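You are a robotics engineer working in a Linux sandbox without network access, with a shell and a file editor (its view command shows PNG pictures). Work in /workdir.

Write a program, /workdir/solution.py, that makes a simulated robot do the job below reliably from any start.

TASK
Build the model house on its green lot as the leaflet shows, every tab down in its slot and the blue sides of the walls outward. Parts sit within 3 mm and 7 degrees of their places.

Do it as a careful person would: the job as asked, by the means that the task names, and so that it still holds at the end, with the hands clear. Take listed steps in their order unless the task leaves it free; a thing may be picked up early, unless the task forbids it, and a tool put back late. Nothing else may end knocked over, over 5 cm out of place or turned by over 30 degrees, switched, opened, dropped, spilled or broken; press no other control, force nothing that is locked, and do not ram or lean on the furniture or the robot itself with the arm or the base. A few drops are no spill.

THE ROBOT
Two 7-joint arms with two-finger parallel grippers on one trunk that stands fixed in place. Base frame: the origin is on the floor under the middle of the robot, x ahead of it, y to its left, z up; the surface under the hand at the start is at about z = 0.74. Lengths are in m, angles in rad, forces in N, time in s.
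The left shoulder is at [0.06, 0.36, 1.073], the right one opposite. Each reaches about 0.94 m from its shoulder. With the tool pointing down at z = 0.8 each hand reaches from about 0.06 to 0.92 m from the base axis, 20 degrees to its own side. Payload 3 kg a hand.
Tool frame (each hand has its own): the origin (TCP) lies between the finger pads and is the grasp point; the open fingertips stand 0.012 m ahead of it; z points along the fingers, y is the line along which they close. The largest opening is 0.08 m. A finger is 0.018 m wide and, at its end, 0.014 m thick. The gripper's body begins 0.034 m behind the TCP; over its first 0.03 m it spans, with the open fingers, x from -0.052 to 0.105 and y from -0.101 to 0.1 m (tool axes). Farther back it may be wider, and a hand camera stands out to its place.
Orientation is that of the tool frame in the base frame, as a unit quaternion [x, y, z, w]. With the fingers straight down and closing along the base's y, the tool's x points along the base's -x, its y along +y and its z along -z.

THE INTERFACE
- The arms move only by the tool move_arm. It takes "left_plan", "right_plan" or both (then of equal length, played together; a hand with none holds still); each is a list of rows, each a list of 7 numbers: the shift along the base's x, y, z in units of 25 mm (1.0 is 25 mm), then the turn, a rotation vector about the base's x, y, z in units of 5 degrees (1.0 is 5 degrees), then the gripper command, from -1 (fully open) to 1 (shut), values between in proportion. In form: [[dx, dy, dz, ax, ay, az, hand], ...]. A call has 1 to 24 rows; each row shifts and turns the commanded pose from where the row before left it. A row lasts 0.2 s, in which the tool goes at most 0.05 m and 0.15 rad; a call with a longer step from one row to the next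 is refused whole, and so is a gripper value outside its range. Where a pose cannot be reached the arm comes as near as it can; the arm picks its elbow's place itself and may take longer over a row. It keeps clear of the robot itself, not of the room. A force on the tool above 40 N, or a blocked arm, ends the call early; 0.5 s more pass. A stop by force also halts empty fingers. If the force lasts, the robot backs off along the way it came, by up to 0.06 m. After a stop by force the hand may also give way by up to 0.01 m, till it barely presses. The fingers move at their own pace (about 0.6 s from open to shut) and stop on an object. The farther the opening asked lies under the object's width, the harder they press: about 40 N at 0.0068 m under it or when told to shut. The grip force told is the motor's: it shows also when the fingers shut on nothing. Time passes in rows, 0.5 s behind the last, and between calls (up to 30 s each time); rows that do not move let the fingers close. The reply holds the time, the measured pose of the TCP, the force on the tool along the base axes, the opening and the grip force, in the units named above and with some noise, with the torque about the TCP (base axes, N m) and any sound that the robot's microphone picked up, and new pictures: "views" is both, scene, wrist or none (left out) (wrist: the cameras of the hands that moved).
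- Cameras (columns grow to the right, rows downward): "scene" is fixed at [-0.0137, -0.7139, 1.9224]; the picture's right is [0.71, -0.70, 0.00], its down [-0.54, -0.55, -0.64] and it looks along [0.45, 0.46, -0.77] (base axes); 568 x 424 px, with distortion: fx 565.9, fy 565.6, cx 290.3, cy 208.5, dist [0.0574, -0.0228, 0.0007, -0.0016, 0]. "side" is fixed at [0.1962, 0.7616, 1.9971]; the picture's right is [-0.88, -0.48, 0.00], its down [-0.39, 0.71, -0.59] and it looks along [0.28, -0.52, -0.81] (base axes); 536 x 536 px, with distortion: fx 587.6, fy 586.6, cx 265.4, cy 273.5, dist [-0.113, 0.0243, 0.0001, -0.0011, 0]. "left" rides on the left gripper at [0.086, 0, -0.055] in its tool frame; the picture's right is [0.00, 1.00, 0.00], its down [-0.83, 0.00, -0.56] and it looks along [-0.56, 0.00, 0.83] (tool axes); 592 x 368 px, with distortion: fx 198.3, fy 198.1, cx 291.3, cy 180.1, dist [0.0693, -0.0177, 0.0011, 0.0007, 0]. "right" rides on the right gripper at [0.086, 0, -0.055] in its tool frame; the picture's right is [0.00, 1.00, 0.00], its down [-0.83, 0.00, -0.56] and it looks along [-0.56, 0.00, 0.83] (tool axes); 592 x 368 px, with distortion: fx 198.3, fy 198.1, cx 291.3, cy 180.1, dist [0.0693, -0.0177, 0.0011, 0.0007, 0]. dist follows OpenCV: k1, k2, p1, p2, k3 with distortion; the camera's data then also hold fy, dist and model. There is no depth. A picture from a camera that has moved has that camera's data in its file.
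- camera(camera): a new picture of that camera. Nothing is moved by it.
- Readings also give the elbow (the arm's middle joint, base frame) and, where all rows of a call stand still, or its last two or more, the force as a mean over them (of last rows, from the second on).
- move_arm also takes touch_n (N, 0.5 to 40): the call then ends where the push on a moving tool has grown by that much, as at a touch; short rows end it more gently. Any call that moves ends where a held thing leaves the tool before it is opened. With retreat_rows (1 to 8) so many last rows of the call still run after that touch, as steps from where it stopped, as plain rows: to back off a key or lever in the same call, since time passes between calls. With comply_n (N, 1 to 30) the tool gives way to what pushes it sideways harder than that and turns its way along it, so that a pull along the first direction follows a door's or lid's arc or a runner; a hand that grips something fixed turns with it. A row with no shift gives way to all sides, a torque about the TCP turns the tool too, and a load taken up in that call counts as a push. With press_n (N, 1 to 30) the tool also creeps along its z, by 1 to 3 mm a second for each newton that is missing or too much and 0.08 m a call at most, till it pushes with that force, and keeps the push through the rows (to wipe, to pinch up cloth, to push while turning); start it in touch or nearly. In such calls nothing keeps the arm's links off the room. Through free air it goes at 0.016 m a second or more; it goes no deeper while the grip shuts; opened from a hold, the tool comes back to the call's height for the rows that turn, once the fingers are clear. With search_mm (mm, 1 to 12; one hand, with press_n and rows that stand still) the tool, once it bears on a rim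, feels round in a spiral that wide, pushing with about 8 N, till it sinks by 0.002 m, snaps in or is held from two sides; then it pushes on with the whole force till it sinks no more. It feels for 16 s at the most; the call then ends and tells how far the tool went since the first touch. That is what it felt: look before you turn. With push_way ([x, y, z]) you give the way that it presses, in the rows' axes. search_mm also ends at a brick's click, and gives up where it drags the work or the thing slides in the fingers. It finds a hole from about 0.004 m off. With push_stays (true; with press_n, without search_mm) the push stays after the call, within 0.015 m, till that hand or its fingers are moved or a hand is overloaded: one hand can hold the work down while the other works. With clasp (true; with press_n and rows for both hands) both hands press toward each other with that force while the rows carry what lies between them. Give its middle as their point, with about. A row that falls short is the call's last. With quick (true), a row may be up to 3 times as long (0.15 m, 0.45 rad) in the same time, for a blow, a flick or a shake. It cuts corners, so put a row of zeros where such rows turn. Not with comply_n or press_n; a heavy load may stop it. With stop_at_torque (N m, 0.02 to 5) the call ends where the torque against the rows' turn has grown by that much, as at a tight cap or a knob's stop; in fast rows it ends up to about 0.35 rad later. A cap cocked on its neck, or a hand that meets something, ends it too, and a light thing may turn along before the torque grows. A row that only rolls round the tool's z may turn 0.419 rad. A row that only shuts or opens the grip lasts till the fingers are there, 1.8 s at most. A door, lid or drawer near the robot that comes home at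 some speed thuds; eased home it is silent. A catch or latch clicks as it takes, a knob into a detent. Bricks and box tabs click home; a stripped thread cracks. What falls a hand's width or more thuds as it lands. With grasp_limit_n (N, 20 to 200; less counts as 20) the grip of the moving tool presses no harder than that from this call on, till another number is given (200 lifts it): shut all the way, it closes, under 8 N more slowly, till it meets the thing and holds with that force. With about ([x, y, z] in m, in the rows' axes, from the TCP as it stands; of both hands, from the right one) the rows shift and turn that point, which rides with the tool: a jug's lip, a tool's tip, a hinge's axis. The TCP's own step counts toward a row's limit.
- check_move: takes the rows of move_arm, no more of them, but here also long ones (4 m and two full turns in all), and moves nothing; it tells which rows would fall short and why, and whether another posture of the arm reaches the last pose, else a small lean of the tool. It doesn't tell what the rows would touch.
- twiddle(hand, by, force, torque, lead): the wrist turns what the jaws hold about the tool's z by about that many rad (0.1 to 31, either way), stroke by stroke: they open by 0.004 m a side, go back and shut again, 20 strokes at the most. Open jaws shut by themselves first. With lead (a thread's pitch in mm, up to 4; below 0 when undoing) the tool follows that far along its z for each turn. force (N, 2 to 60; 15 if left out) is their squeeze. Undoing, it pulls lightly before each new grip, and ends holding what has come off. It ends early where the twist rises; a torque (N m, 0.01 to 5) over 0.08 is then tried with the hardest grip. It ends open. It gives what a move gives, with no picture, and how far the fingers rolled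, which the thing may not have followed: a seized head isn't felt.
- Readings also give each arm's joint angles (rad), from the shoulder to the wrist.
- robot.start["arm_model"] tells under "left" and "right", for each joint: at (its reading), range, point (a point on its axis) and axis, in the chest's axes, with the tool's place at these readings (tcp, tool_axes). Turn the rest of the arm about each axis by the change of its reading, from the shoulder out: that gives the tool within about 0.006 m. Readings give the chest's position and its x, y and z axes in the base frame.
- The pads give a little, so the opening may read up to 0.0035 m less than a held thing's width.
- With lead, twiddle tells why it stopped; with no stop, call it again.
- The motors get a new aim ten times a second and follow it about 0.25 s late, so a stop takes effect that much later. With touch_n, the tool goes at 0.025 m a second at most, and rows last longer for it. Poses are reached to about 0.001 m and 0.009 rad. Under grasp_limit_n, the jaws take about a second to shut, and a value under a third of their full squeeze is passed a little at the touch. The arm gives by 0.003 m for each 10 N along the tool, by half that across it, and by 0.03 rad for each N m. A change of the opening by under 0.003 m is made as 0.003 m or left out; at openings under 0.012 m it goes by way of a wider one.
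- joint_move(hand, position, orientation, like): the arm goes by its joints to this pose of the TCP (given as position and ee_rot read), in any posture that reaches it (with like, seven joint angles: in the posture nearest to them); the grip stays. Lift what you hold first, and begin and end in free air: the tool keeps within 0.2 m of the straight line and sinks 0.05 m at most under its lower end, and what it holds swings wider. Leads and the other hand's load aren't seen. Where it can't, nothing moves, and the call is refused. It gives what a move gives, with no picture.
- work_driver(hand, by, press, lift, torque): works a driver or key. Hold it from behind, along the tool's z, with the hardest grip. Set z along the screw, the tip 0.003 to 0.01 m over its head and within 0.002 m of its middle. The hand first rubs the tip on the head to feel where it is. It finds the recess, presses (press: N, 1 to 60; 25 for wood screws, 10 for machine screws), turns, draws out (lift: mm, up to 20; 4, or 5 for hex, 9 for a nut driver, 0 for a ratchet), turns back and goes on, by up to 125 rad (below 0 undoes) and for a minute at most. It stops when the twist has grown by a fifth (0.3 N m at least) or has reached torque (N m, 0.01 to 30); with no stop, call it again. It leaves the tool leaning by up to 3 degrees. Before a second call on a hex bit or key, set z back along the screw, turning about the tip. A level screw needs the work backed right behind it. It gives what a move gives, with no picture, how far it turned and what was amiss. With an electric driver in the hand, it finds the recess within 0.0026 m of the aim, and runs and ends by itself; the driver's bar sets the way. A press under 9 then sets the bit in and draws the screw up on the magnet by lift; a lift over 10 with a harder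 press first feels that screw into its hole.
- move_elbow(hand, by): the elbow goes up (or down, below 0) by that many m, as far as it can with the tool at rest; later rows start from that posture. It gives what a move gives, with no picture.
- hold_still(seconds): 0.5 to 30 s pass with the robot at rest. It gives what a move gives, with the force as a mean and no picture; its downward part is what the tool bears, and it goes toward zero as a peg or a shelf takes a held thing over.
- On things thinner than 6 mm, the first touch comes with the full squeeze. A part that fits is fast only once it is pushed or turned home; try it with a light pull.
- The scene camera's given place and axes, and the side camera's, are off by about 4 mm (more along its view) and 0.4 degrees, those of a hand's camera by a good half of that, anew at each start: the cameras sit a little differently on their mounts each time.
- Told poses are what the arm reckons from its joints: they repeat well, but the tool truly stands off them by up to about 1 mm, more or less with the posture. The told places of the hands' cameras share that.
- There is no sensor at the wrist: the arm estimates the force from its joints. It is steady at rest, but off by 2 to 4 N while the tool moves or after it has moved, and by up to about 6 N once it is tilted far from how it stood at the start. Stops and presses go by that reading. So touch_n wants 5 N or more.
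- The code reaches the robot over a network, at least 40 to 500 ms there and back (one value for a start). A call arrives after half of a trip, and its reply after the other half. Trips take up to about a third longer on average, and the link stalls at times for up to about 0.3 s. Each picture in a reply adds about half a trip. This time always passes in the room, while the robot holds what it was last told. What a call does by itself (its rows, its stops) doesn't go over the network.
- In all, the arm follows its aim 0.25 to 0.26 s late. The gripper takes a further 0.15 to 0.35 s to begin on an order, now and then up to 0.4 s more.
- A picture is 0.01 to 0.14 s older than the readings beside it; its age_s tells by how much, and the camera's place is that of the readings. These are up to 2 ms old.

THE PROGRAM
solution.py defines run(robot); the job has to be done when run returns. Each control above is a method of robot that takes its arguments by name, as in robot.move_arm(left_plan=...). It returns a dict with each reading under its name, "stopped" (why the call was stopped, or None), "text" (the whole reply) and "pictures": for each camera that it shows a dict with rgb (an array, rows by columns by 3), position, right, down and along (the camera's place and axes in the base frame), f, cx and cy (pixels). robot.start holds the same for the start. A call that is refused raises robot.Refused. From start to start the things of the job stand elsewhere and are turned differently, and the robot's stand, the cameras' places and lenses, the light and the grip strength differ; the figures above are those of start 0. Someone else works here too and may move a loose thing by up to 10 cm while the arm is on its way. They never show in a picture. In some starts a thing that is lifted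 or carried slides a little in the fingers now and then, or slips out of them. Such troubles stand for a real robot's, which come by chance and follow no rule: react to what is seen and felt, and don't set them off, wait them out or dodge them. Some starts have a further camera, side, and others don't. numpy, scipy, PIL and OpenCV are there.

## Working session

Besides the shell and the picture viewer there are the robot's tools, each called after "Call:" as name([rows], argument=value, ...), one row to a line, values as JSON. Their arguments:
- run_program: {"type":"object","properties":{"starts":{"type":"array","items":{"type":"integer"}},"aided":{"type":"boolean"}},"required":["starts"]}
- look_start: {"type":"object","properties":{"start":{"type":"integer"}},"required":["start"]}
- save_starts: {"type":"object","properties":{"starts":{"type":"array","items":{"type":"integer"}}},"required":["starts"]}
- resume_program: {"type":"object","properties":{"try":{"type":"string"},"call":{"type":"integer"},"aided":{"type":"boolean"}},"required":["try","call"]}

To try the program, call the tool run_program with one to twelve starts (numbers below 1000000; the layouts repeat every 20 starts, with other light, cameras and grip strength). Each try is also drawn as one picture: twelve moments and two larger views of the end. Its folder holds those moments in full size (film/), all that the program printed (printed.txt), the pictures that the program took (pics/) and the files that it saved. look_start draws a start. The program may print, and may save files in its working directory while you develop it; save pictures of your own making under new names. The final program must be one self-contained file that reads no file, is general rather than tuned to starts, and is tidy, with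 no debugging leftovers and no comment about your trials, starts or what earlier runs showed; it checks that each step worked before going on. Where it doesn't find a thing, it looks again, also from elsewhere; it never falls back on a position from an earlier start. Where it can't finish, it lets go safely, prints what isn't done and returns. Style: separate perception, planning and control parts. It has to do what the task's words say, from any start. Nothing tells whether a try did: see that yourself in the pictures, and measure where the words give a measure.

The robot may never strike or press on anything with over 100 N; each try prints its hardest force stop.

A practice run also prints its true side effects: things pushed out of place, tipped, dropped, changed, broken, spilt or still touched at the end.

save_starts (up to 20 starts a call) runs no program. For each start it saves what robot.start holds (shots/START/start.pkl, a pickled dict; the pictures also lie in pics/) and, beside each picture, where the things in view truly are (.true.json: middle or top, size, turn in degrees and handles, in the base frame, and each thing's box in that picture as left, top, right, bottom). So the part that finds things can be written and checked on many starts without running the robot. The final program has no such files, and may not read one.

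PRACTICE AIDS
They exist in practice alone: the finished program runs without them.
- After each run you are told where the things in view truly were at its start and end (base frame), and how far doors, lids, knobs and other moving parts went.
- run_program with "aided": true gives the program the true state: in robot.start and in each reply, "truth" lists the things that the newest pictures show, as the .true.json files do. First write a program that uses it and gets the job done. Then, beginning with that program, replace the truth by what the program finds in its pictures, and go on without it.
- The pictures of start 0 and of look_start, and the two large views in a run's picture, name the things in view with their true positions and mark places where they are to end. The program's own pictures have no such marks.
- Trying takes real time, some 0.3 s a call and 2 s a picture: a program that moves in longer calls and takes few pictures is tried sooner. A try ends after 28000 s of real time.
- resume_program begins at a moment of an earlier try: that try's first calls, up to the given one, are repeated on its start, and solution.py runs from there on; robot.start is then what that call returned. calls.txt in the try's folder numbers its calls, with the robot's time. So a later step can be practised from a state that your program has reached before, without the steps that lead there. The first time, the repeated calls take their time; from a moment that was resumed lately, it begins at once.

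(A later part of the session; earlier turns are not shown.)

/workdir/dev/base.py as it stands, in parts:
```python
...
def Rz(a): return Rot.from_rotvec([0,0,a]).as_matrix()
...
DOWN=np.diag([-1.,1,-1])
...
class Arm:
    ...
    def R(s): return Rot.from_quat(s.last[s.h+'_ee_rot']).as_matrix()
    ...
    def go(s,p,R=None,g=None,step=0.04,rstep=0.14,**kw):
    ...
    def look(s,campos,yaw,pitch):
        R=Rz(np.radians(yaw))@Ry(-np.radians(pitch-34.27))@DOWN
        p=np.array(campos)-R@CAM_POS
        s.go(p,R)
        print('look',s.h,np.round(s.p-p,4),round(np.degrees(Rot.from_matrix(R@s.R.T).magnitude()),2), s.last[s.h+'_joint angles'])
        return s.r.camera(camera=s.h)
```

View /workdir/runs/003_start0/film.png

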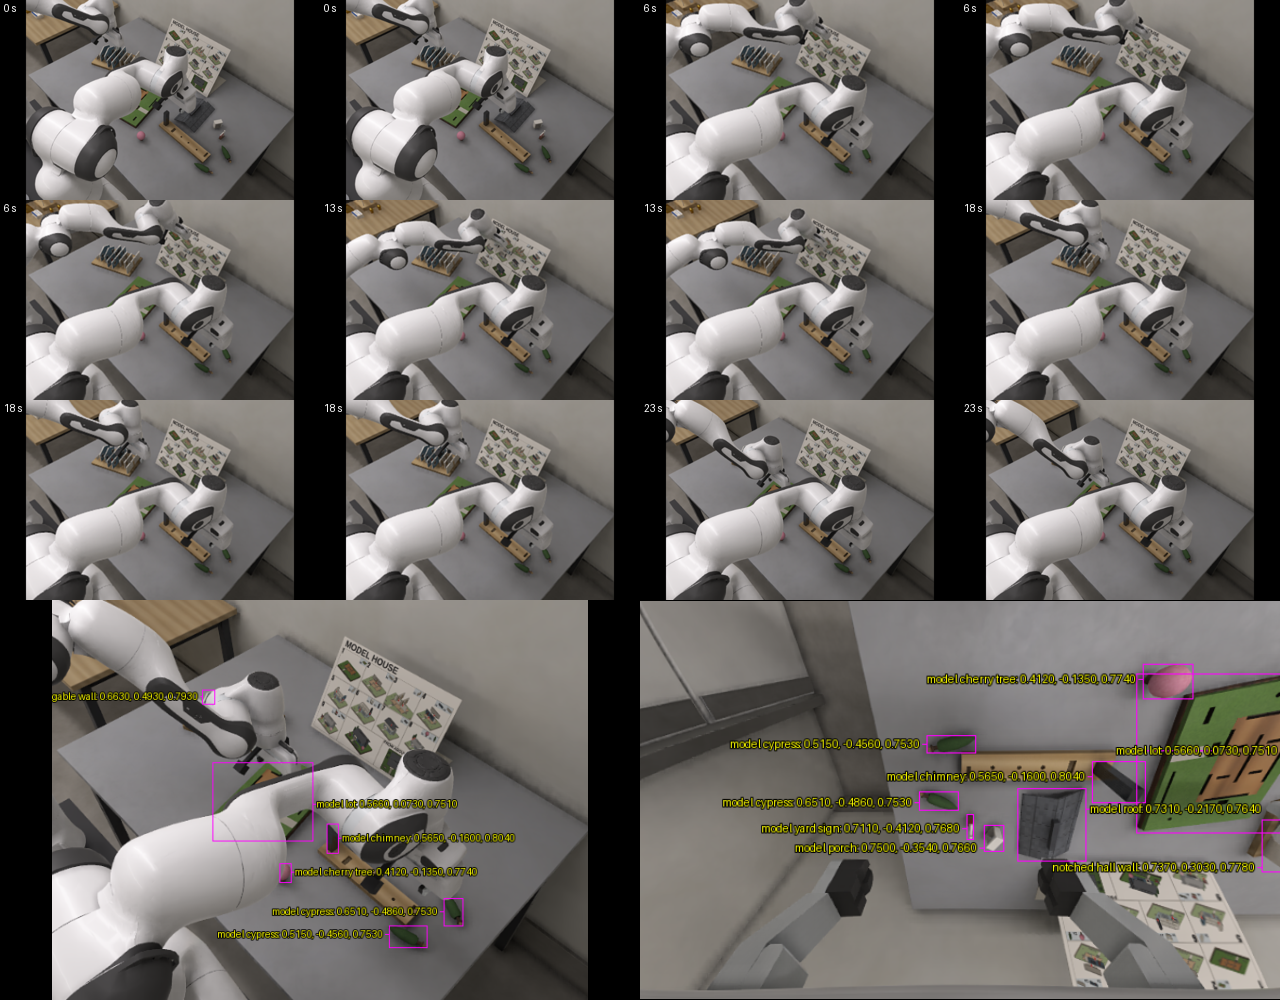

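```bash
cd /workdir; python3 - <<'E'
import cv2,numpy as np
ims=[cv2.imread(f'runs/003_start0/pics/{n:03d}_left.png')[::-1,::-1] for n in (6,8,13,15)]
cv2.imwrite('v/a.png',cv2.resize(np.vstack([np.hstack(ims[:2]),np.hstack(ims[2:])]),None,fx=1.5,fy=1.5,interpolation=cv2.INTER_CUBIC))
E
```

```text
(no output)
```

View /workdir/v/a.png

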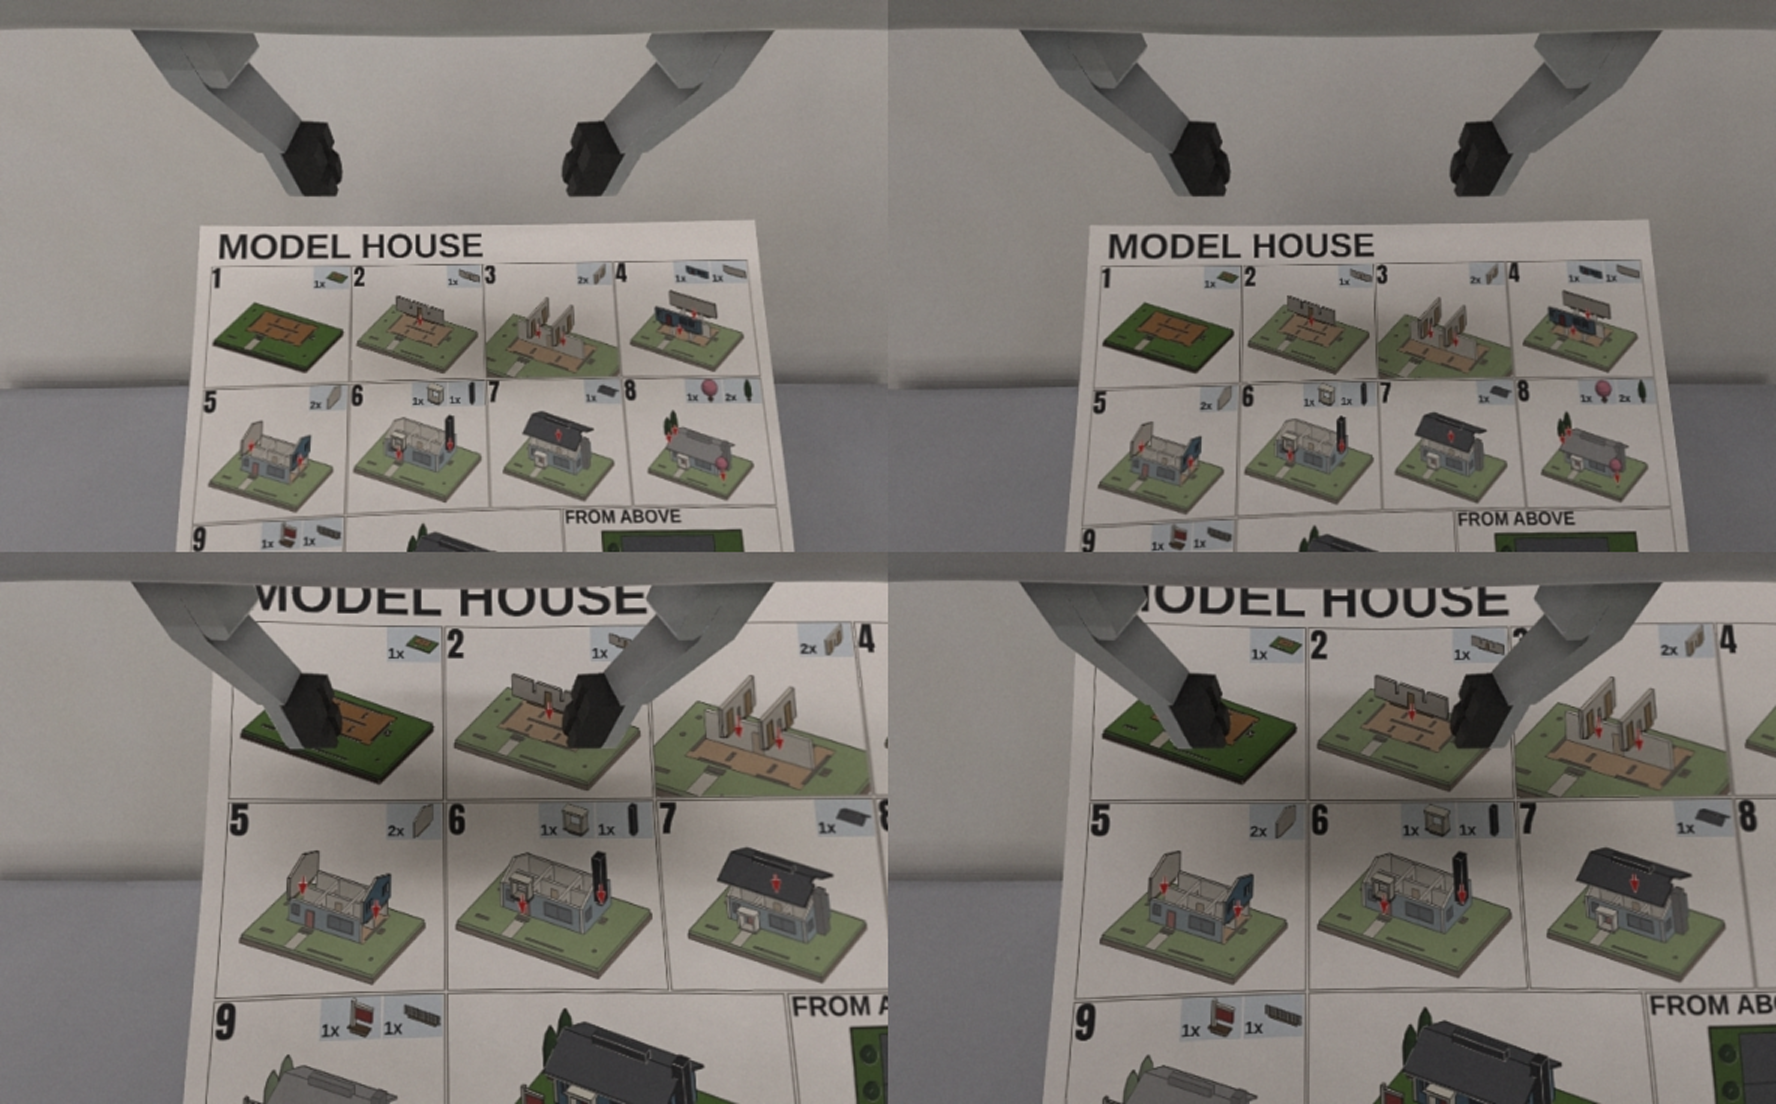

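```bash
cd /workdir; cat dev/base.py > solution.py; cat >> solution.py <<'E'
def run(robot):
    L=Arm(robot,'left'); R=Arm(robot,'right')
    r=R.go([0.45,-0.45,1.1])
    L.last=r
    L.go([0.7,0.15,1.05])
    L.look([0.82,0.12,0.95],0,45)
    L.look([0.84,0.16,0.89],0,55)
    L.look([0.84,0.06,0.89],0,55)
    L.go([0.6,0.25,1.05],DOWN)
    # lot
    L.look([0.56,0.07,0.95],12,0)
    L.look([0.49,0.055,0.88],12,15)
    L.look([0.60,0.08,0.88],12,15)
    L.go([0.6,0.3,1.05],DOWN)
    # rack
    L.look([0.68,0.41,0.97],21,0)
    L.go([0.65,0.3,1.0],Rz(np.radians(111))@DOWN)
    L.look([0.765,0.23,0.88],111,40)
    L.go([0.65,0.3,1.0],Rz(np.radians(111))@DOWN)
    L.go([0.65,0.5,1.0],Rz(np.radians(0))@DOWN)
    L.go([0.65,0.55,1.0],Rz(np.radians(-69))@DOWN)
    L.look([0.62,0.60,0.89],-69,40)
    r=L.go([0.5,0.5,1.1],DOWN)
    R.last=r
    R.go([0.7,-0.15,1.05])
    R.look([0.80,-0.05,0.95],10,45)
    R.look([0.83,-0.03,0.88],10,50)
    R.go([0.7,-0.2,1.05],DOWN)
    R.look([0.72,-0.217,0.93],6,0)
    R.look([0.60,-0.23,0.92],6,30)
    R.go([0.7,-0.35,1.0],DOWN)
    R.look([0.67,-0.37,0.84],0,34)
    R.go([0.6,-0.45,1.0],DOWN)
    R.look([0.63,-0.47,0.88],0,10)
    R.look([0.50,-0.45,0.88],0,10)
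    R.go([0.45,-0.3,1.0],DOWN)
    R.look([0.33,-0.135,0.88],0,40)
    R.go([0.45,-0.3,1.0],DOWN)
    R.look([0.54,-0.29,0.92],0,10)
E
```

```text
(no output)
```

Call:
run_program(starts=[0])

```text
start 0: the program ran to its end; ended at 77 s after 51 calls; force stops 0; side effects: none; picture: runs/004_start0/film.png
truly, at the start (base frame, m): model lot middle [0.566, 0.073, 0.751], turned 12.0 degrees; notched hall wall middle [0.737, 0.303, 0.778], turned 21.0 degrees; cross wall middle [0.724, 0.335, 0.778], turned 21.0 degrees; cross wall middle [0.712, 0.366, 0.778], turned 21.0 degrees; window wall middle [0.7, 0.398, 0.779], turned 21.0 degrees; door wall middle [0.687, 0.43, 0.779], turned 21.0 degrees; gable wall middle [0.675, 0.461, 0.793], turned 21.0 degrees; gable wall middle [0.663, 0.493, 0.793], turned 21.0 degrees; picket fence middle [0.65, 0.525, 0.764], turned 21.0 degrees; model chimney middle [0.565, -0.16, 0.804], turned -90.0 degrees; model porch middle [0.75, -0.354, 0.766], turned 148.0 degrees; model cypress middle [0.515, -0.456, 0.753], turned -166.0 degrees; model cypress middle [0.651, -0.486, 0.753], turned 153.0 degrees; model cherry tree middle [0.412, -0.135, 0.774], turned -26.0 degrees; model yard sign middle [0.711, -0.412, 0.768], turned 180.0 degrees; model roof middle [0.731, -0.217, 0.764], turned 6.0 degrees
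truly, at the end (base frame, m): model lot middle [0.566, 0.073, 0.751], turned 12.0 degrees; notched hall wall middle [0.737, 0.303, 0.778], turned 21.0 degrees; cross wall middle [0.724, 0.335, 0.778], turned 21.0 degrees; cross wall middle [0.712, 0.366, 0.778], turned 21.0 degrees; window wall middle [0.7, 0.398, 0.779], turned 21.0 degrees; door wall middle [0.687, 0.43, 0.779], turned 21.0 degrees; gable wall middle [0.675, 0.461, 0.793], turned 21.0 degrees; gable wall middle [0.663, 0.493, 0.793], turned 21.0 degrees; picket fence middle [0.65, 0.525, 0.764], turned 21.0 degrees; model chimney middle [0.565, -0.16, 0.804], turned -90.0 degrees; model porch middle [0.733, -0.383, 0.751], turned 153.0 degrees; model cypress middle [0.515, -0.456, 0.753], turned -166.0 degrees; model cypress middle [0.651, -0.486, 0.753], turned 153.0 degrees; model cherry tree middle [0.412, -0.135, 0.774], turned -26.0 degrees; model yard sign middle [0.706, -0.415, 0.757], turned 148.0 degrees; model roof middle [0.731, -0.217, 0.764], turned 6.0 degrees
look left [-0.0568  0.008   0.0357] 2.83 [0.281, 1.23, 0.038, 0.449, -0.075, 1.33, 0.304]
look left [-0.0767 -0.028   0.0729] 11.33 [0.284, 1.166, 0.002, 0.59, -0.047, 1.227, 0.298]
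look left [-0.0752  0.069   0.0703] 11.21 [0.291, 1.232, -0.009, 0.476, -0.037, 1.274, 0.297]
look left [-0.0015  0.0006  0.0009] 0.23 [0.318, 0.745, 0.084, 1.508, 0.267, 1.407, 0.485]
look left [ 0.0004  0.0001 -0.0009] 0.15 [0.424, 0.616, 0.065, 1.904, 0.222, 0.899, 0.525]
look left [-0.0002 -0.0004  0.    ] 0.21 [0.349, 0.85, 0.028, 1.463, 0.183, 1.117, 0.478]
look left [ 0.0004 -0.0007  0.0014] 0.34 [-0.07, 1.035, -0.136, 0.923, 0.234, 1.778, 0.173]
look left [-0.0008 -0.0006  0.0003] 0.48 [0.412, 0.747, -0.379, 1.653, 0.218, 0.845, 1.904]
look left [-0.0004 -0.0007  0.0004] 0.39 [-0.117, 0.518, -0.154, 1.983, 0.279, 0.653, -1.681]
look right [-0.0567 -0.0344  0.0384] 4.48 [0.335, 1.222, 0.117, 0.459, -0.143, 1.335, 0.272]
look right [-0.0894 -0.0541  0.0994] 8.44 [0.335, 1.22, 0.115, 0.464, -0.141, 1.328, 0.265]
look right [-0.0131  0.0019  0.0442] 7.16 [0.204, 1.274, -0.023, 0.463, 0.07, 1.878, 0.115]
look right [-0.0007 -0.0003  0.0001] 0.51 [0.307, 0.571, -0.098, 1.819, 0.082, 0.829, 0.07]
look right [-0.0002 -0.0005  0.0006] 0.28 [0.091, 0.843, -0.124, 1.571, 0.136, 0.738, -0.098]
look right [0.     0.0005 0.0001] 0.4 [-0.007, 0.895, -0.197, 1.405, 0.091, 1.281, -0.204]
look right [ 0.0001 -0.0005 -0.0001] 0.17 [0.052, 0.555, -0.216, 2.04, 0.059, 0.977, -0.197]
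look right [0.     0.     0.0008] 0.43 [0.401, 0.141, 0.124, 2.688, -0.269, 0.237, 0.787]
look right [-0.0007 -0.0006 -0.0003] 0.36 [0.204, 0.546, -0.096, 1.901, 0.106, 1.122, 0.038]
```

```bash
cd /workdir/runs/004_start0; ls pics | grep png | tr '\n' ' '; cat printed.txt
```

```text
000_left.png 000_right.png 000_scene.png 000_side.png 005_left.png 007_left.png 009_left.png 013_left.png 015_left.png 018_left.png 022_left.png 026_left.png 032_left.png 038_right.png 040_right.png 044_right.png 046_right.png 050_right.png 053_right.png 056_right.png 059_right.png 063_right.png look left [-0.0568  0.008   0.0357] 2.83 [0.281, 1.23, 0.038, 0.449, -0.075, 1.33, 0.304]
look left [-0.0767 -0.028   0.0729] 11.33 [0.284, 1.166, 0.002, 0.59, -0.047, 1.227, 0.298]
look left [-0.0752  0.069   0.0703] 11.21 [0.291, 1.232, -0.009, 0.476, -0.037, 1.274, 0.297]
look left [-0.0015  0.0006  0.0009] 0.23 [0.318, 0.745, 0.084, 1.508, 0.267, 1.407, 0.485]
look left [ 0.0004  0.0001 -0.0009] 0.15 [0.424, 0.616, 0.065, 1.904, 0.222, 0.899, 0.525]
look left [-0.0002 -0.0004  0.    ] 0.21 [0.349, 0.85, 0.028, 1.463, 0.183, 1.117, 0.478]
look left [ 0.0004 -0.0007  0.0014] 0.34 [-0.07, 1.035, -0.136, 0.923, 0.234, 1.778, 0.173]
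look left [-0.0008 -0.0006  0.0003] 0.48 [0.412, 0.747, -0.379, 1.653, 0.218, 0.845, 1.904]
look left [-0.0004 -0.0007  0.0004] 0.39 [-0.117, 0.518, -0.154, 1.983, 0.279, 0.653, -1.681]
look right [-0.0567 -0.0344  0.0384] 4.48 [0.335, 1.222, 0.117, 0.459, -0.143, 1.335, 0.272]
look right [-0.0894 -0.0541  0.0994] 8.44 [0.335, 1.22, 0.115, 0.464, -0.141, 1.328, 0.265]
look right [-0.0131  0.0019  0.0442] 7.16 [0.204, 1.274, -0.023, 0.463, 0.07, 1.878, 0.115]
look right [-0.0007 -0.0003  0.0001] 0.51 [0.307, 0.571, -0.098, 1.819, 0.082, 0.829, 0.07]
look right [-0.0002 -0.0005  0.0006] 0.28 [0.091, 0.843, -0.124, 1.571, 0.136, 0.738, -0.098]
look right [0.     0.0005 0.0001] 0.4 [-0.007, 0.895, -0.197, 1.405, 0.091, 1.281, -0.204]
look right [ 0.0001 -0.0005 -0.0001] 0.17 [0.052, 0.555, -0.216, 2.04, 0.059, 0.977, -0.197]
look right [0.     0.     0.0008] 0.43 [0.401, 0.141, 0.124, 2.688, -0.269, 0.237, 0.787]
look right [-0.0007 -0.0006 -0.0003] 0.36 [0.204, 0.546, -0.096, 1.901, 0.106, 1.122, 0.038]
```

```bash
cd /workdir; cat > dev/sheet.py <<'E'
import cv2,numpy as np,sys,glob
# usage: sheet.py run cols scale flip n1 n2 ...
run,cols,sc,flip=sys.argv[1],int(sys.argv[2]),float(sys.argv[3]),int(sys.argv[4])
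ims=[]
for n in sys.argv[5:]:
    f=sorted(glob.glob(f'runs/{run}*/pics/{n}*.png'))[0]
    im=cv2.imread(f)
    if flip: im=im[::-1,::-1]
    im=cv2.resize(im,(int(592*sc),int(368*sc)),interpolation=cv2.INTER_CUBIC)
    cv2.putText(im,n,(5,20),0,0.6,(0,255,255),2); ims.append(im)
while len(ims)%cols: ims.append(ims[0]*0)
cv2.imwrite('v/a.png',np.vstack([np.hstack(ims[i:i+cols]) for i in range(0,len(ims),cols)]))
E
python3 dev/sheet.py 004 2 1.6 1 005 038 013 015 018 022
```

```text
(no output)
```

View /workdir/v/a.png

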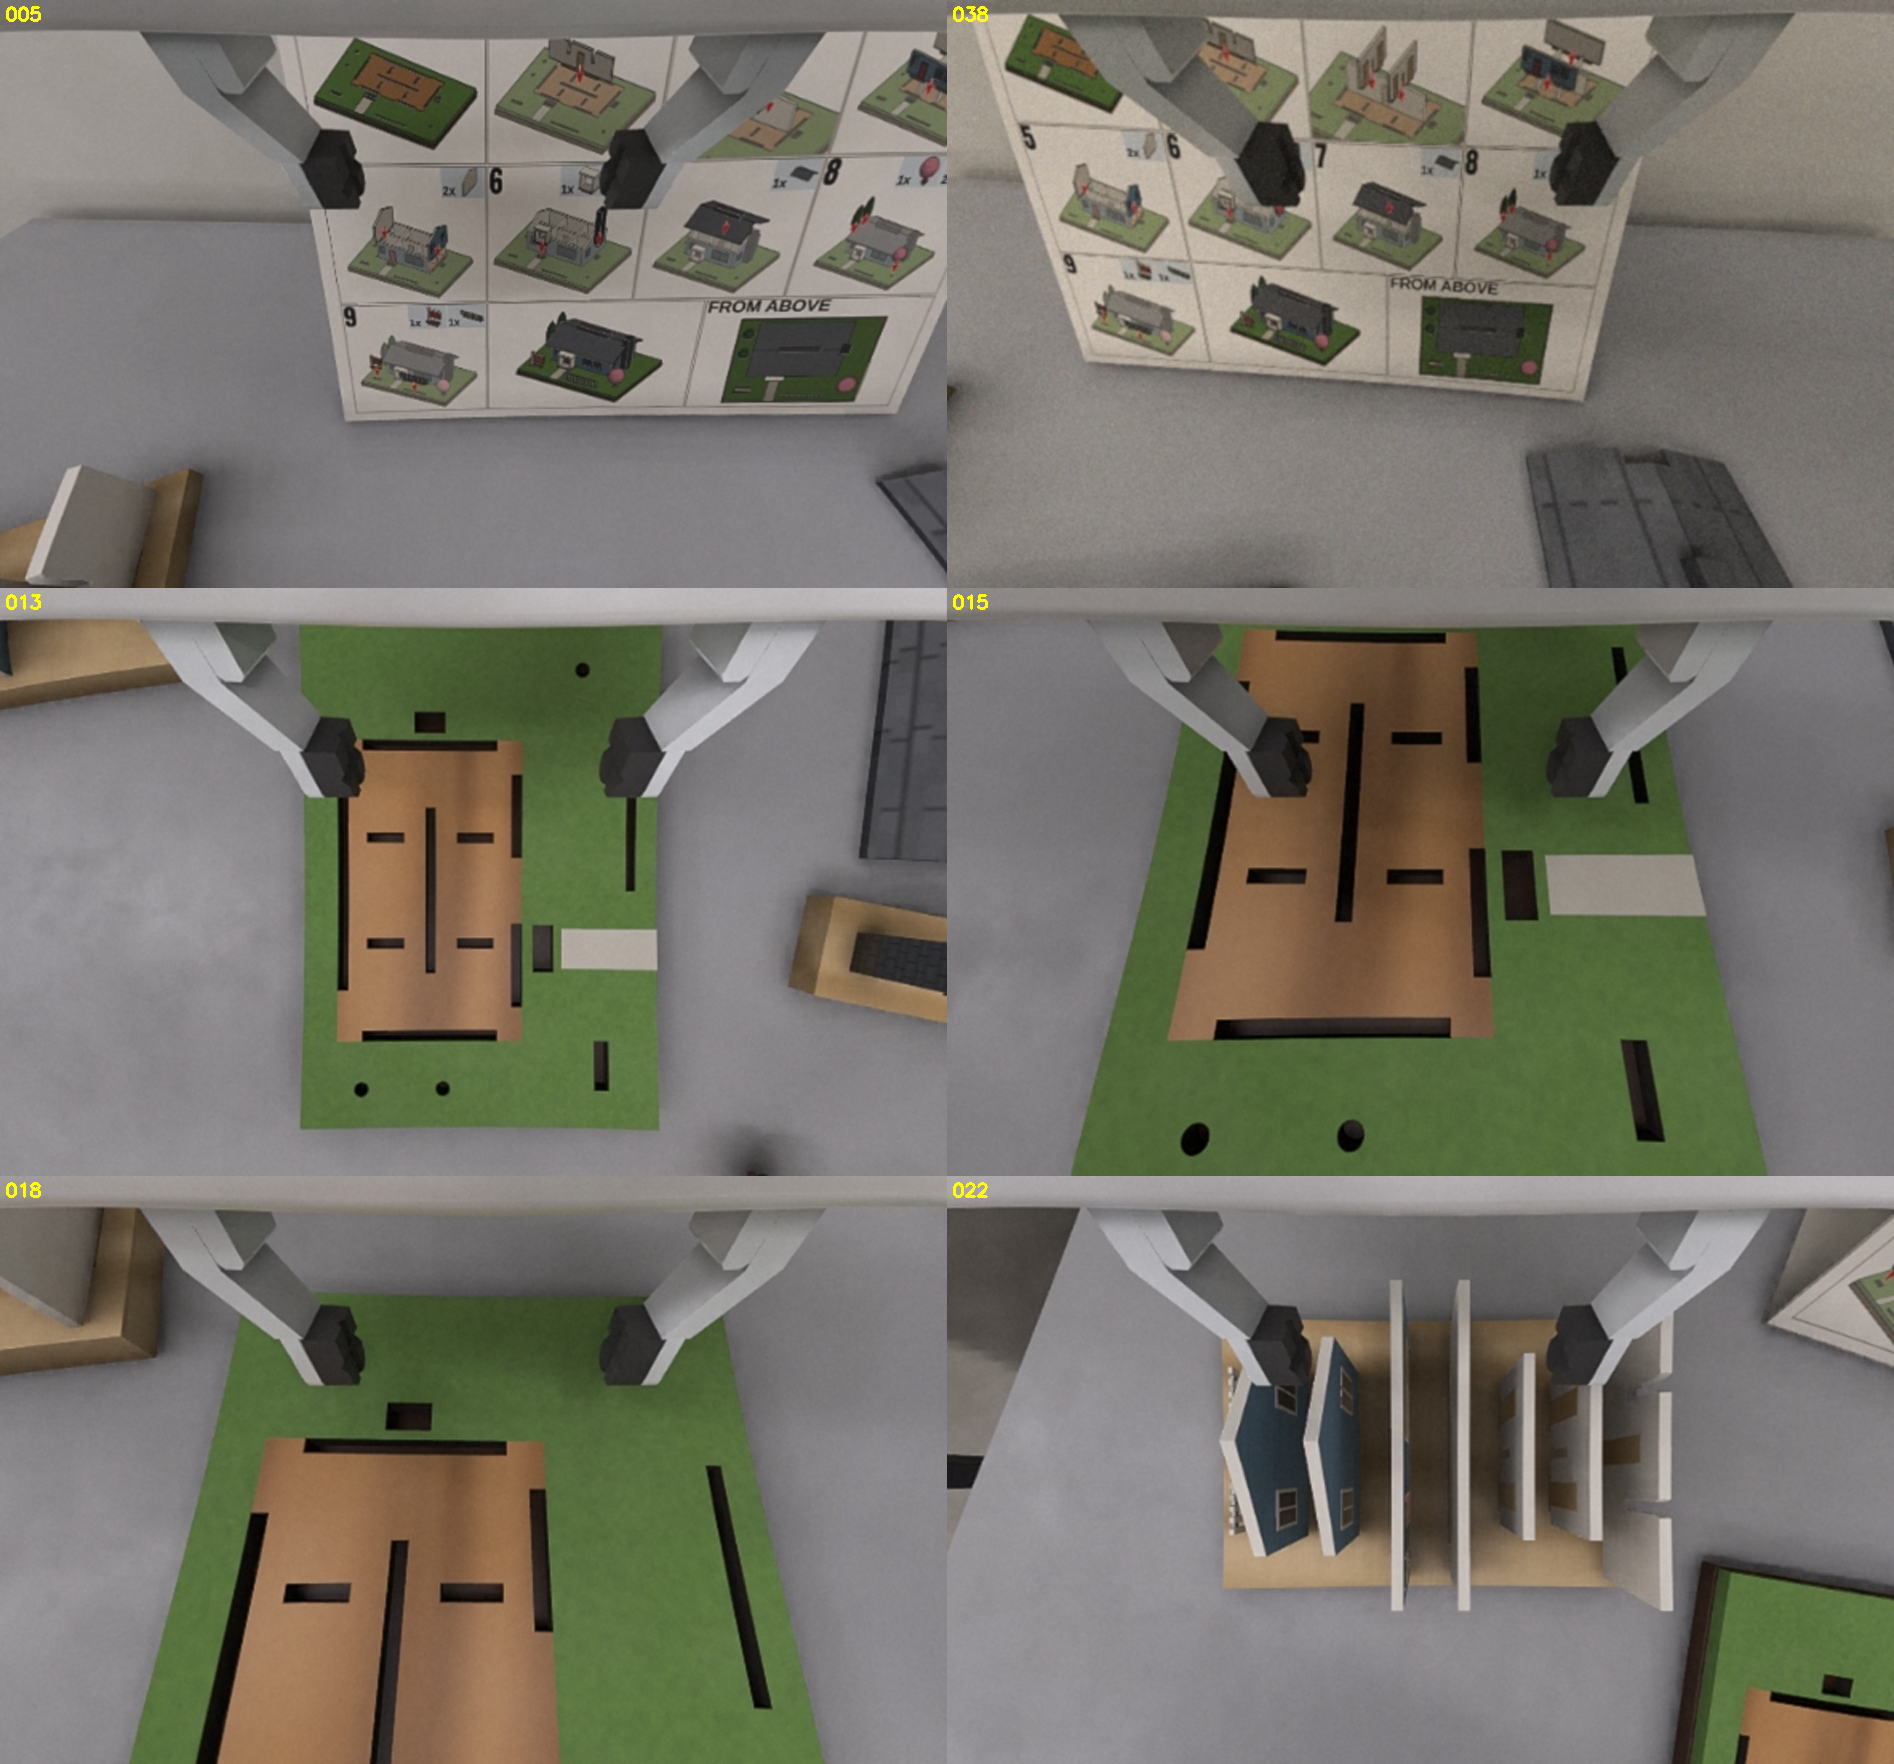

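```bash
cd /workdir; python3 dev/sheet.py 004 2 1.5 1 026 032 044 046 050 053 056 059
```

```text
(no output)
```

View /workdir/v/a.png

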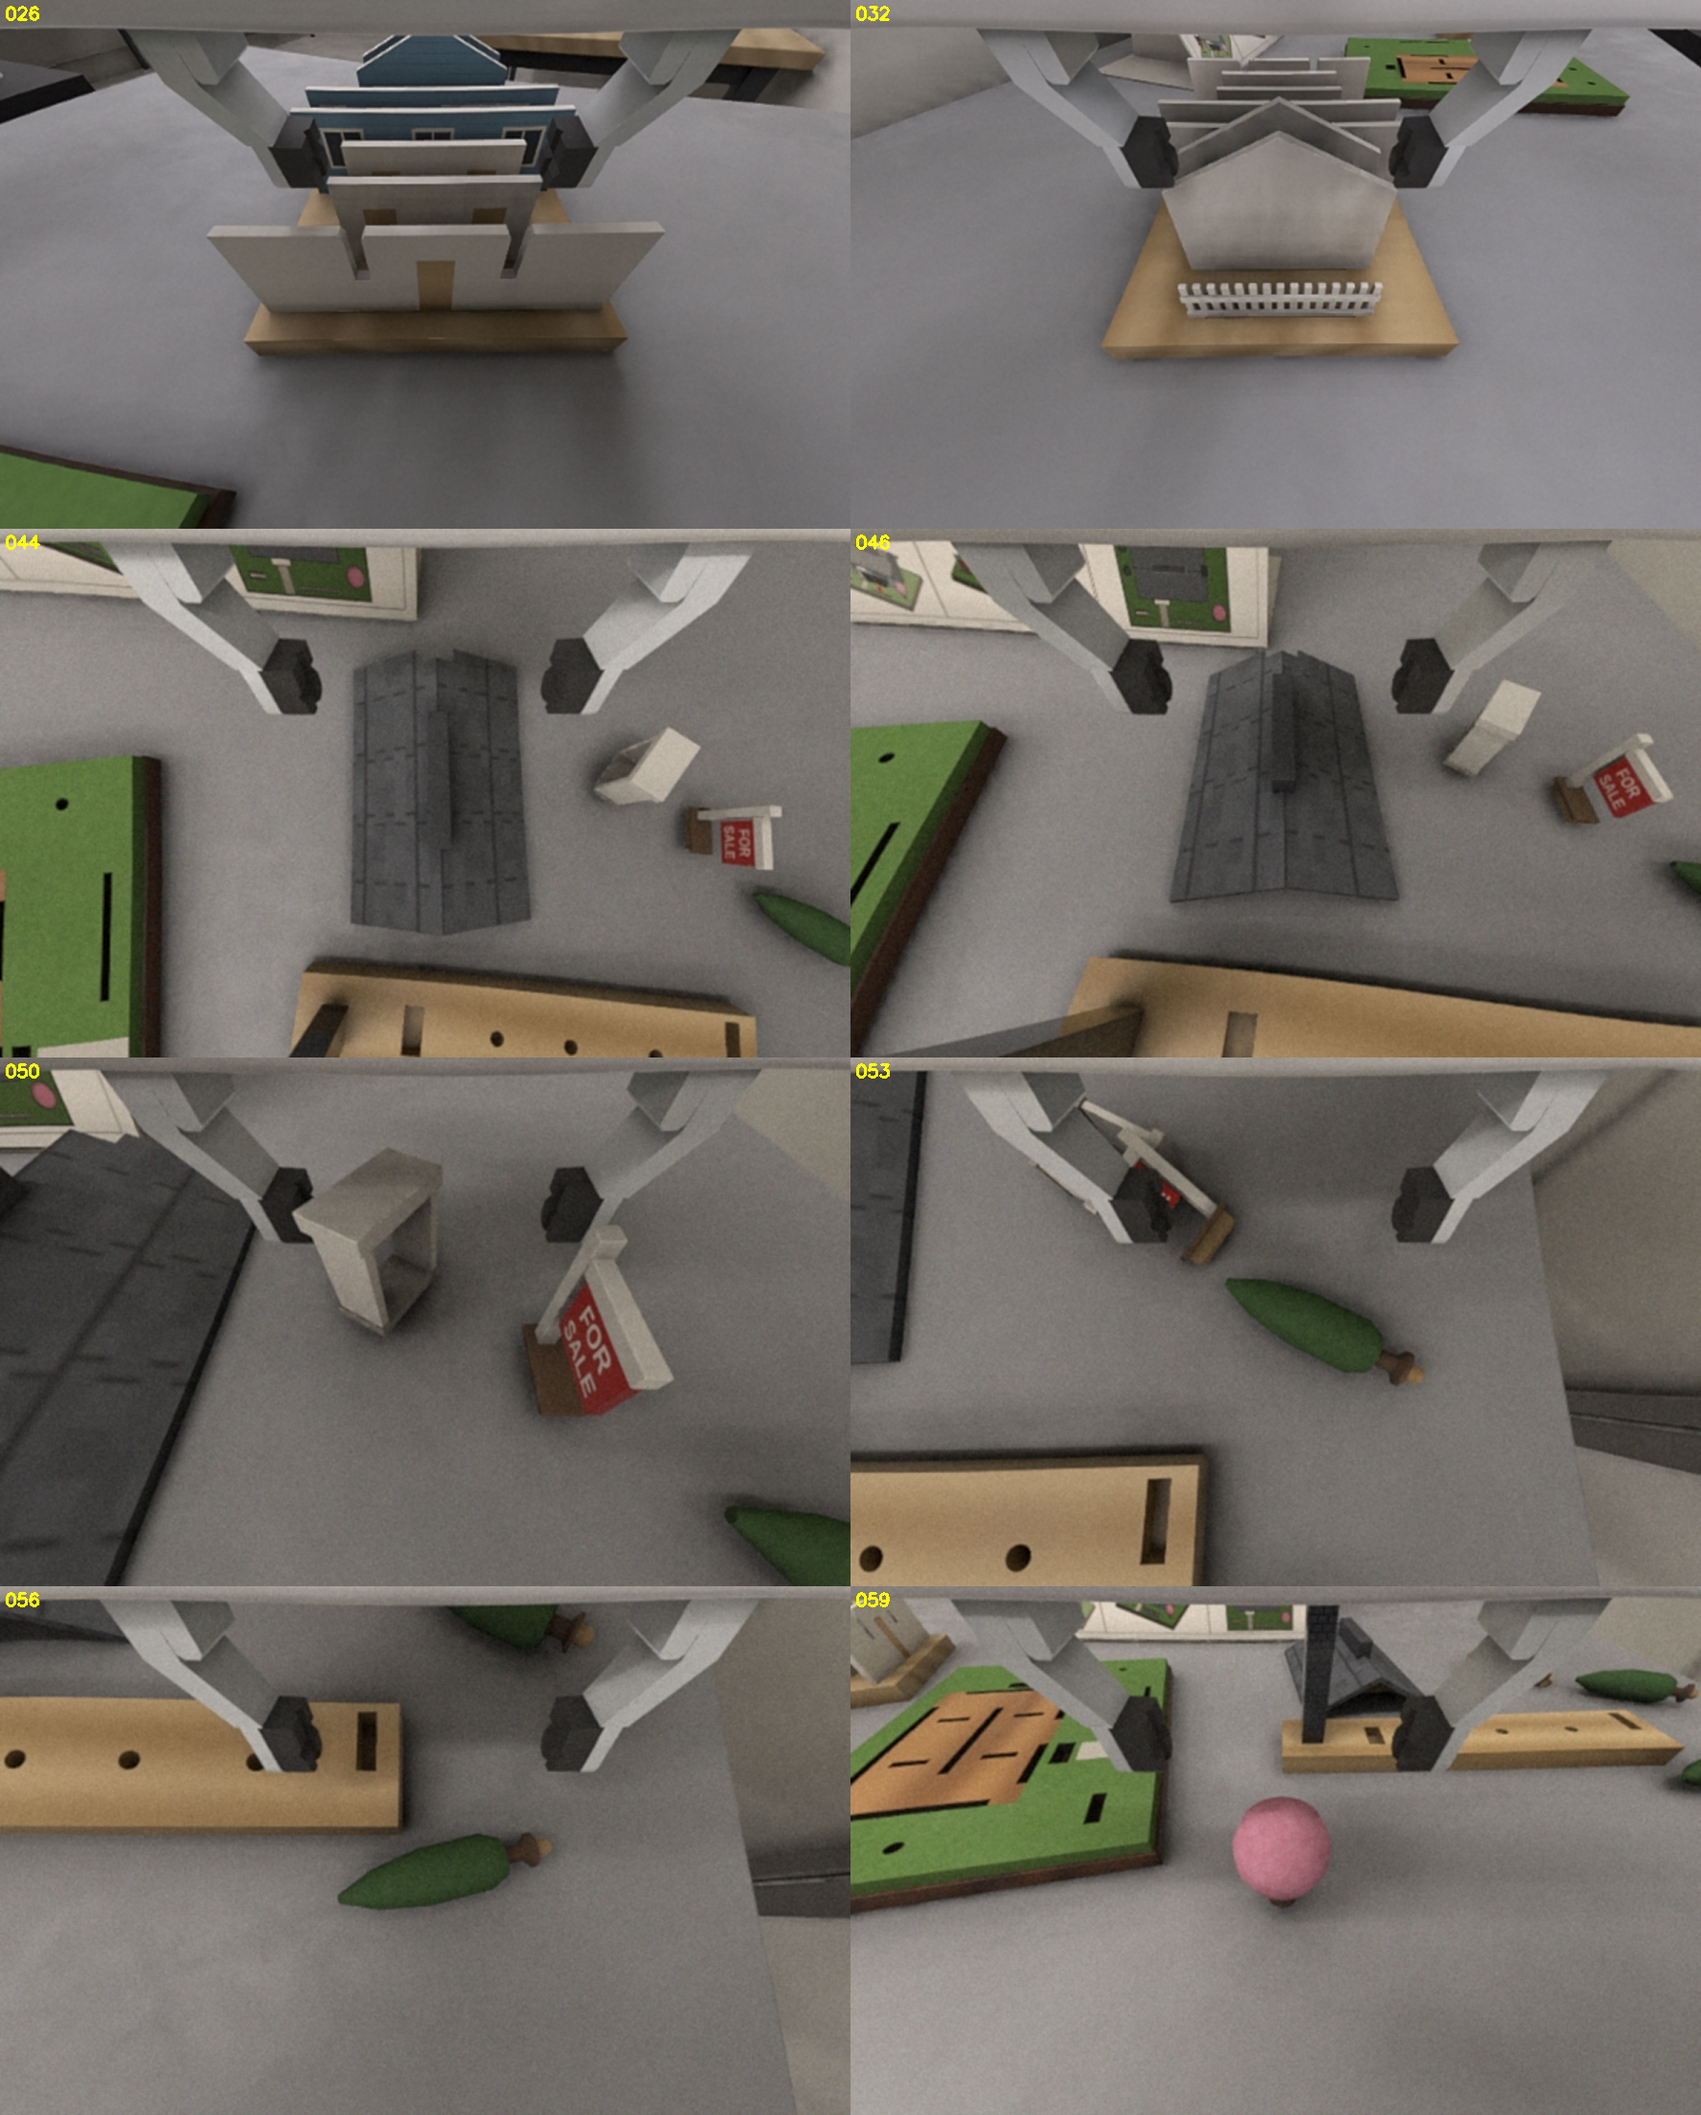

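```bash
cd /workdir
cat > dev/util.py <<'E'
import json,glob,cv2,numpy as np
def load(run,n):
    f=sorted(glob.glob(f'/workdir/runs/{run}*/pics/{n}*.png'))[0]
    d=json.load(open(f[:-4]+'.json')); d['rgb']=cv2.imread(f)[:,:,::-1].copy(); d['name']=f.split('_')[-1][:-4]
    for k in ('position','right','down','along','dist'): d[k]=np.array(d[k],float)
    return d
def proj(d,X):
    R=np.array([d['right'],d['down'],d['along']]); c=(X-d['position'])@R.T
    x=c[...,0]/c[...,2]; y=c[...,1]/c[...,2]; k1,k2,p1,p2,k3=d['dist']; r=x*x+y*y; f=1+k1*r+k2*r*r
    return np.stack([d['f']*(x*f+2*p1*x*y+p2*(r+2*x*x))+d['cx'],d['fy']*(y*f+p1*(r+2*y*y)+2*p2*x*y)+d['cy']],-1)
def rect(d,o,u,v,ur,vr,res,grid=10):
    a=np.arange(ur[0],ur[1],res); b=np.arange(vr[1],vr[0],-res)
    A,B=np.meshgrid(a,b); X=np.array(o)+A[...,None]*1e-3*np.array(u)+B[...,None]*1e-3*np.array(v)
    p=proj(d,X).astype(np.float32); im=cv2.remap(d['rgb'],p[...,0],p[...,1],cv2.INTER_CUBIC)[:,:,::-1].copy()
    if grid:
        ov=im.copy()
        for g in range(int(np.ceil(ur[0]/grid))*grid,int(ur[1]),grid):
            x=int(round((g-ur[0])/res)); cv2.line(ov,(x,0),(x,im.shape[0]),(0,255,255),1); 
            if g%(2*grid)==0: cv2.putText(im,str(g),(x+1,12),0,0.4,(0,0,255),1)
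        for g in range(int(np.ceil(vr[0]/grid))*grid,int(vr[1]),grid):
            y=int(round((vr[1]-g)/res)); cv2.line(ov,(0,y),(im.shape[1],y),(0,255,255),1)
            if g%(2*grid)==0: cv2.putText(im,str(g),(1,y-1),0,0.4,(0,0,255),1)
        im=cv2.addWeighted(im,0.75,ov,0.25,0)
    return im
E
python3 - <<'E'
import sys; sys.path.insert(0,'dev')
from util import *
a=np.radians(12); u=[np.cos(a),np.sin(a),0]; v=[-np.sin(a),np.cos(a),0]
d=load('004','013')
im=rect(d,[0.566,0.073,0.7615],u,v,(-160,160),(-115,115),0.25)
cv2.imwrite('v/a.png',im)
for n in ['013','015','018']:
    d=load('004',n)
    im=rect(d,[0.566,0.073,0.7615],u,v,(-160,160),(-115,115),0.1,0)
    g=im.max(2); m=(g<60).astype(np.uint8)
    k,l,st,c=cv2.connectedComponentsWithStats(m)
    print(n)
    for i in range(1,k):
        x,y,w,h,ar=st[i]
        if 2000<ar<150000: print('  c %.1f %.1f  size %.1f %.1f fill %.2f'%(-160+(x+w/2)*.1,115-(y+h/2)*.1,w*.1,h*.1,ar/w/h))
E
```

```text
013
  c -125.8 69.2  size 8.1 8.1 fill 0.75
  c -95.8 29.8  size 6.3 78.6 fill 0.87
  c 75.8 28.8  size 6.3 78.7 fill 0.91
  c -41.2 56.0  size 5.5 20.9 fill 0.89
  c 21.8 55.8  size 5.0 20.9 fill 0.95
  c 88.9 28.8  size 12.2 18.3 fill 0.98
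  c -9.8 29.3  size 98.1 5.7 fill 0.90
  c -125.9 22.1  size 8.0 7.9 fill 0.78
  c -41.5 3.0  size 5.5 20.7 fill 0.89
  c 21.5 2.6  size 5.7 20.9 fill 0.91
  c -54.7 -21.7  size 48.8 6.1 fill 0.79
  c 34.1 -22.5  size 48.9 6.1 fill 0.92
  c -44.9 -37.3  size 27.4 11.9 fill 0.48
  c 117.2 -59.9  size 8.7 8.6 fill 0.78
  c -112.8 -70.2  size 27.7 8.2 fill 0.95
  c 39.8 -88.9  size 101.0 36.2 fill 0.40
015
  c -27.7 80.3  size 81.8 6.6 fill 0.88
  c 11.8 59.0  size 38.3 29.1 fill 0.70
  c -125.3 69.0  size 8.5 8.4 fill 0.77
  c -95.3 29.6  size 6.5 78.5 fill 0.90
  c 74.9 28.7  size 6.6 78.6 fill 0.89
  c -41.2 55.8  size 5.8 21.8 fill 0.97
  c -10.0 29.1  size 98.1 7.1 fill 0.90
  c -125.5 21.9  size 8.1 8.3 fill 0.80
  c -41.5 3.1  size 6.1 21.8 fill 0.94
  c 21.1 2.8  size 6.7 22.2 fill 0.95
  c -54.3 -21.5  size 49.3 6.6 fill 0.92
  c 33.2 -22.1  size 50.3 7.3 fill 0.91
  c -44.7 -37.1  size 28.0 12.5 fill 0.97
  c 11.8 -64.6  size 39.6 29.3 fill 0.69
  c -112.3 -69.8  size 27.8 8.5 fill 0.96
  c 1.0 -88.1  size 24.7 6.1 fill 0.89
  c 57.1 -88.2  size 21.0 6.3 fill 0.81
018
  c -140.2 0.0  size 18.5 230.0 fill 0.02
  c 123.2 61.8  size 38.4 27.1 fill 0.71
  c 77.6 28.7  size 6.3 78.2 fill 0.92
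  c 23.8 55.5  size 6.0 21.5 fill 0.78
  c -143.1 9.9  size 6.0 107.9 fill 0.07
  c 90.6 28.7  size 12.6 18.4 fill 0.96
  c 23.6 2.6  size 5.9 21.7 fill 0.95
  c 36.1 -21.9  size 49.0 6.2 fill 0.93
  c 124.4 -63.7  size 39.5 27.9 fill 0.69
  c -132.2 -93.8  size 10.3 42.5 fill 0.09
  c 30.9 -88.0  size 78.4 5.8 fill 0.90
```

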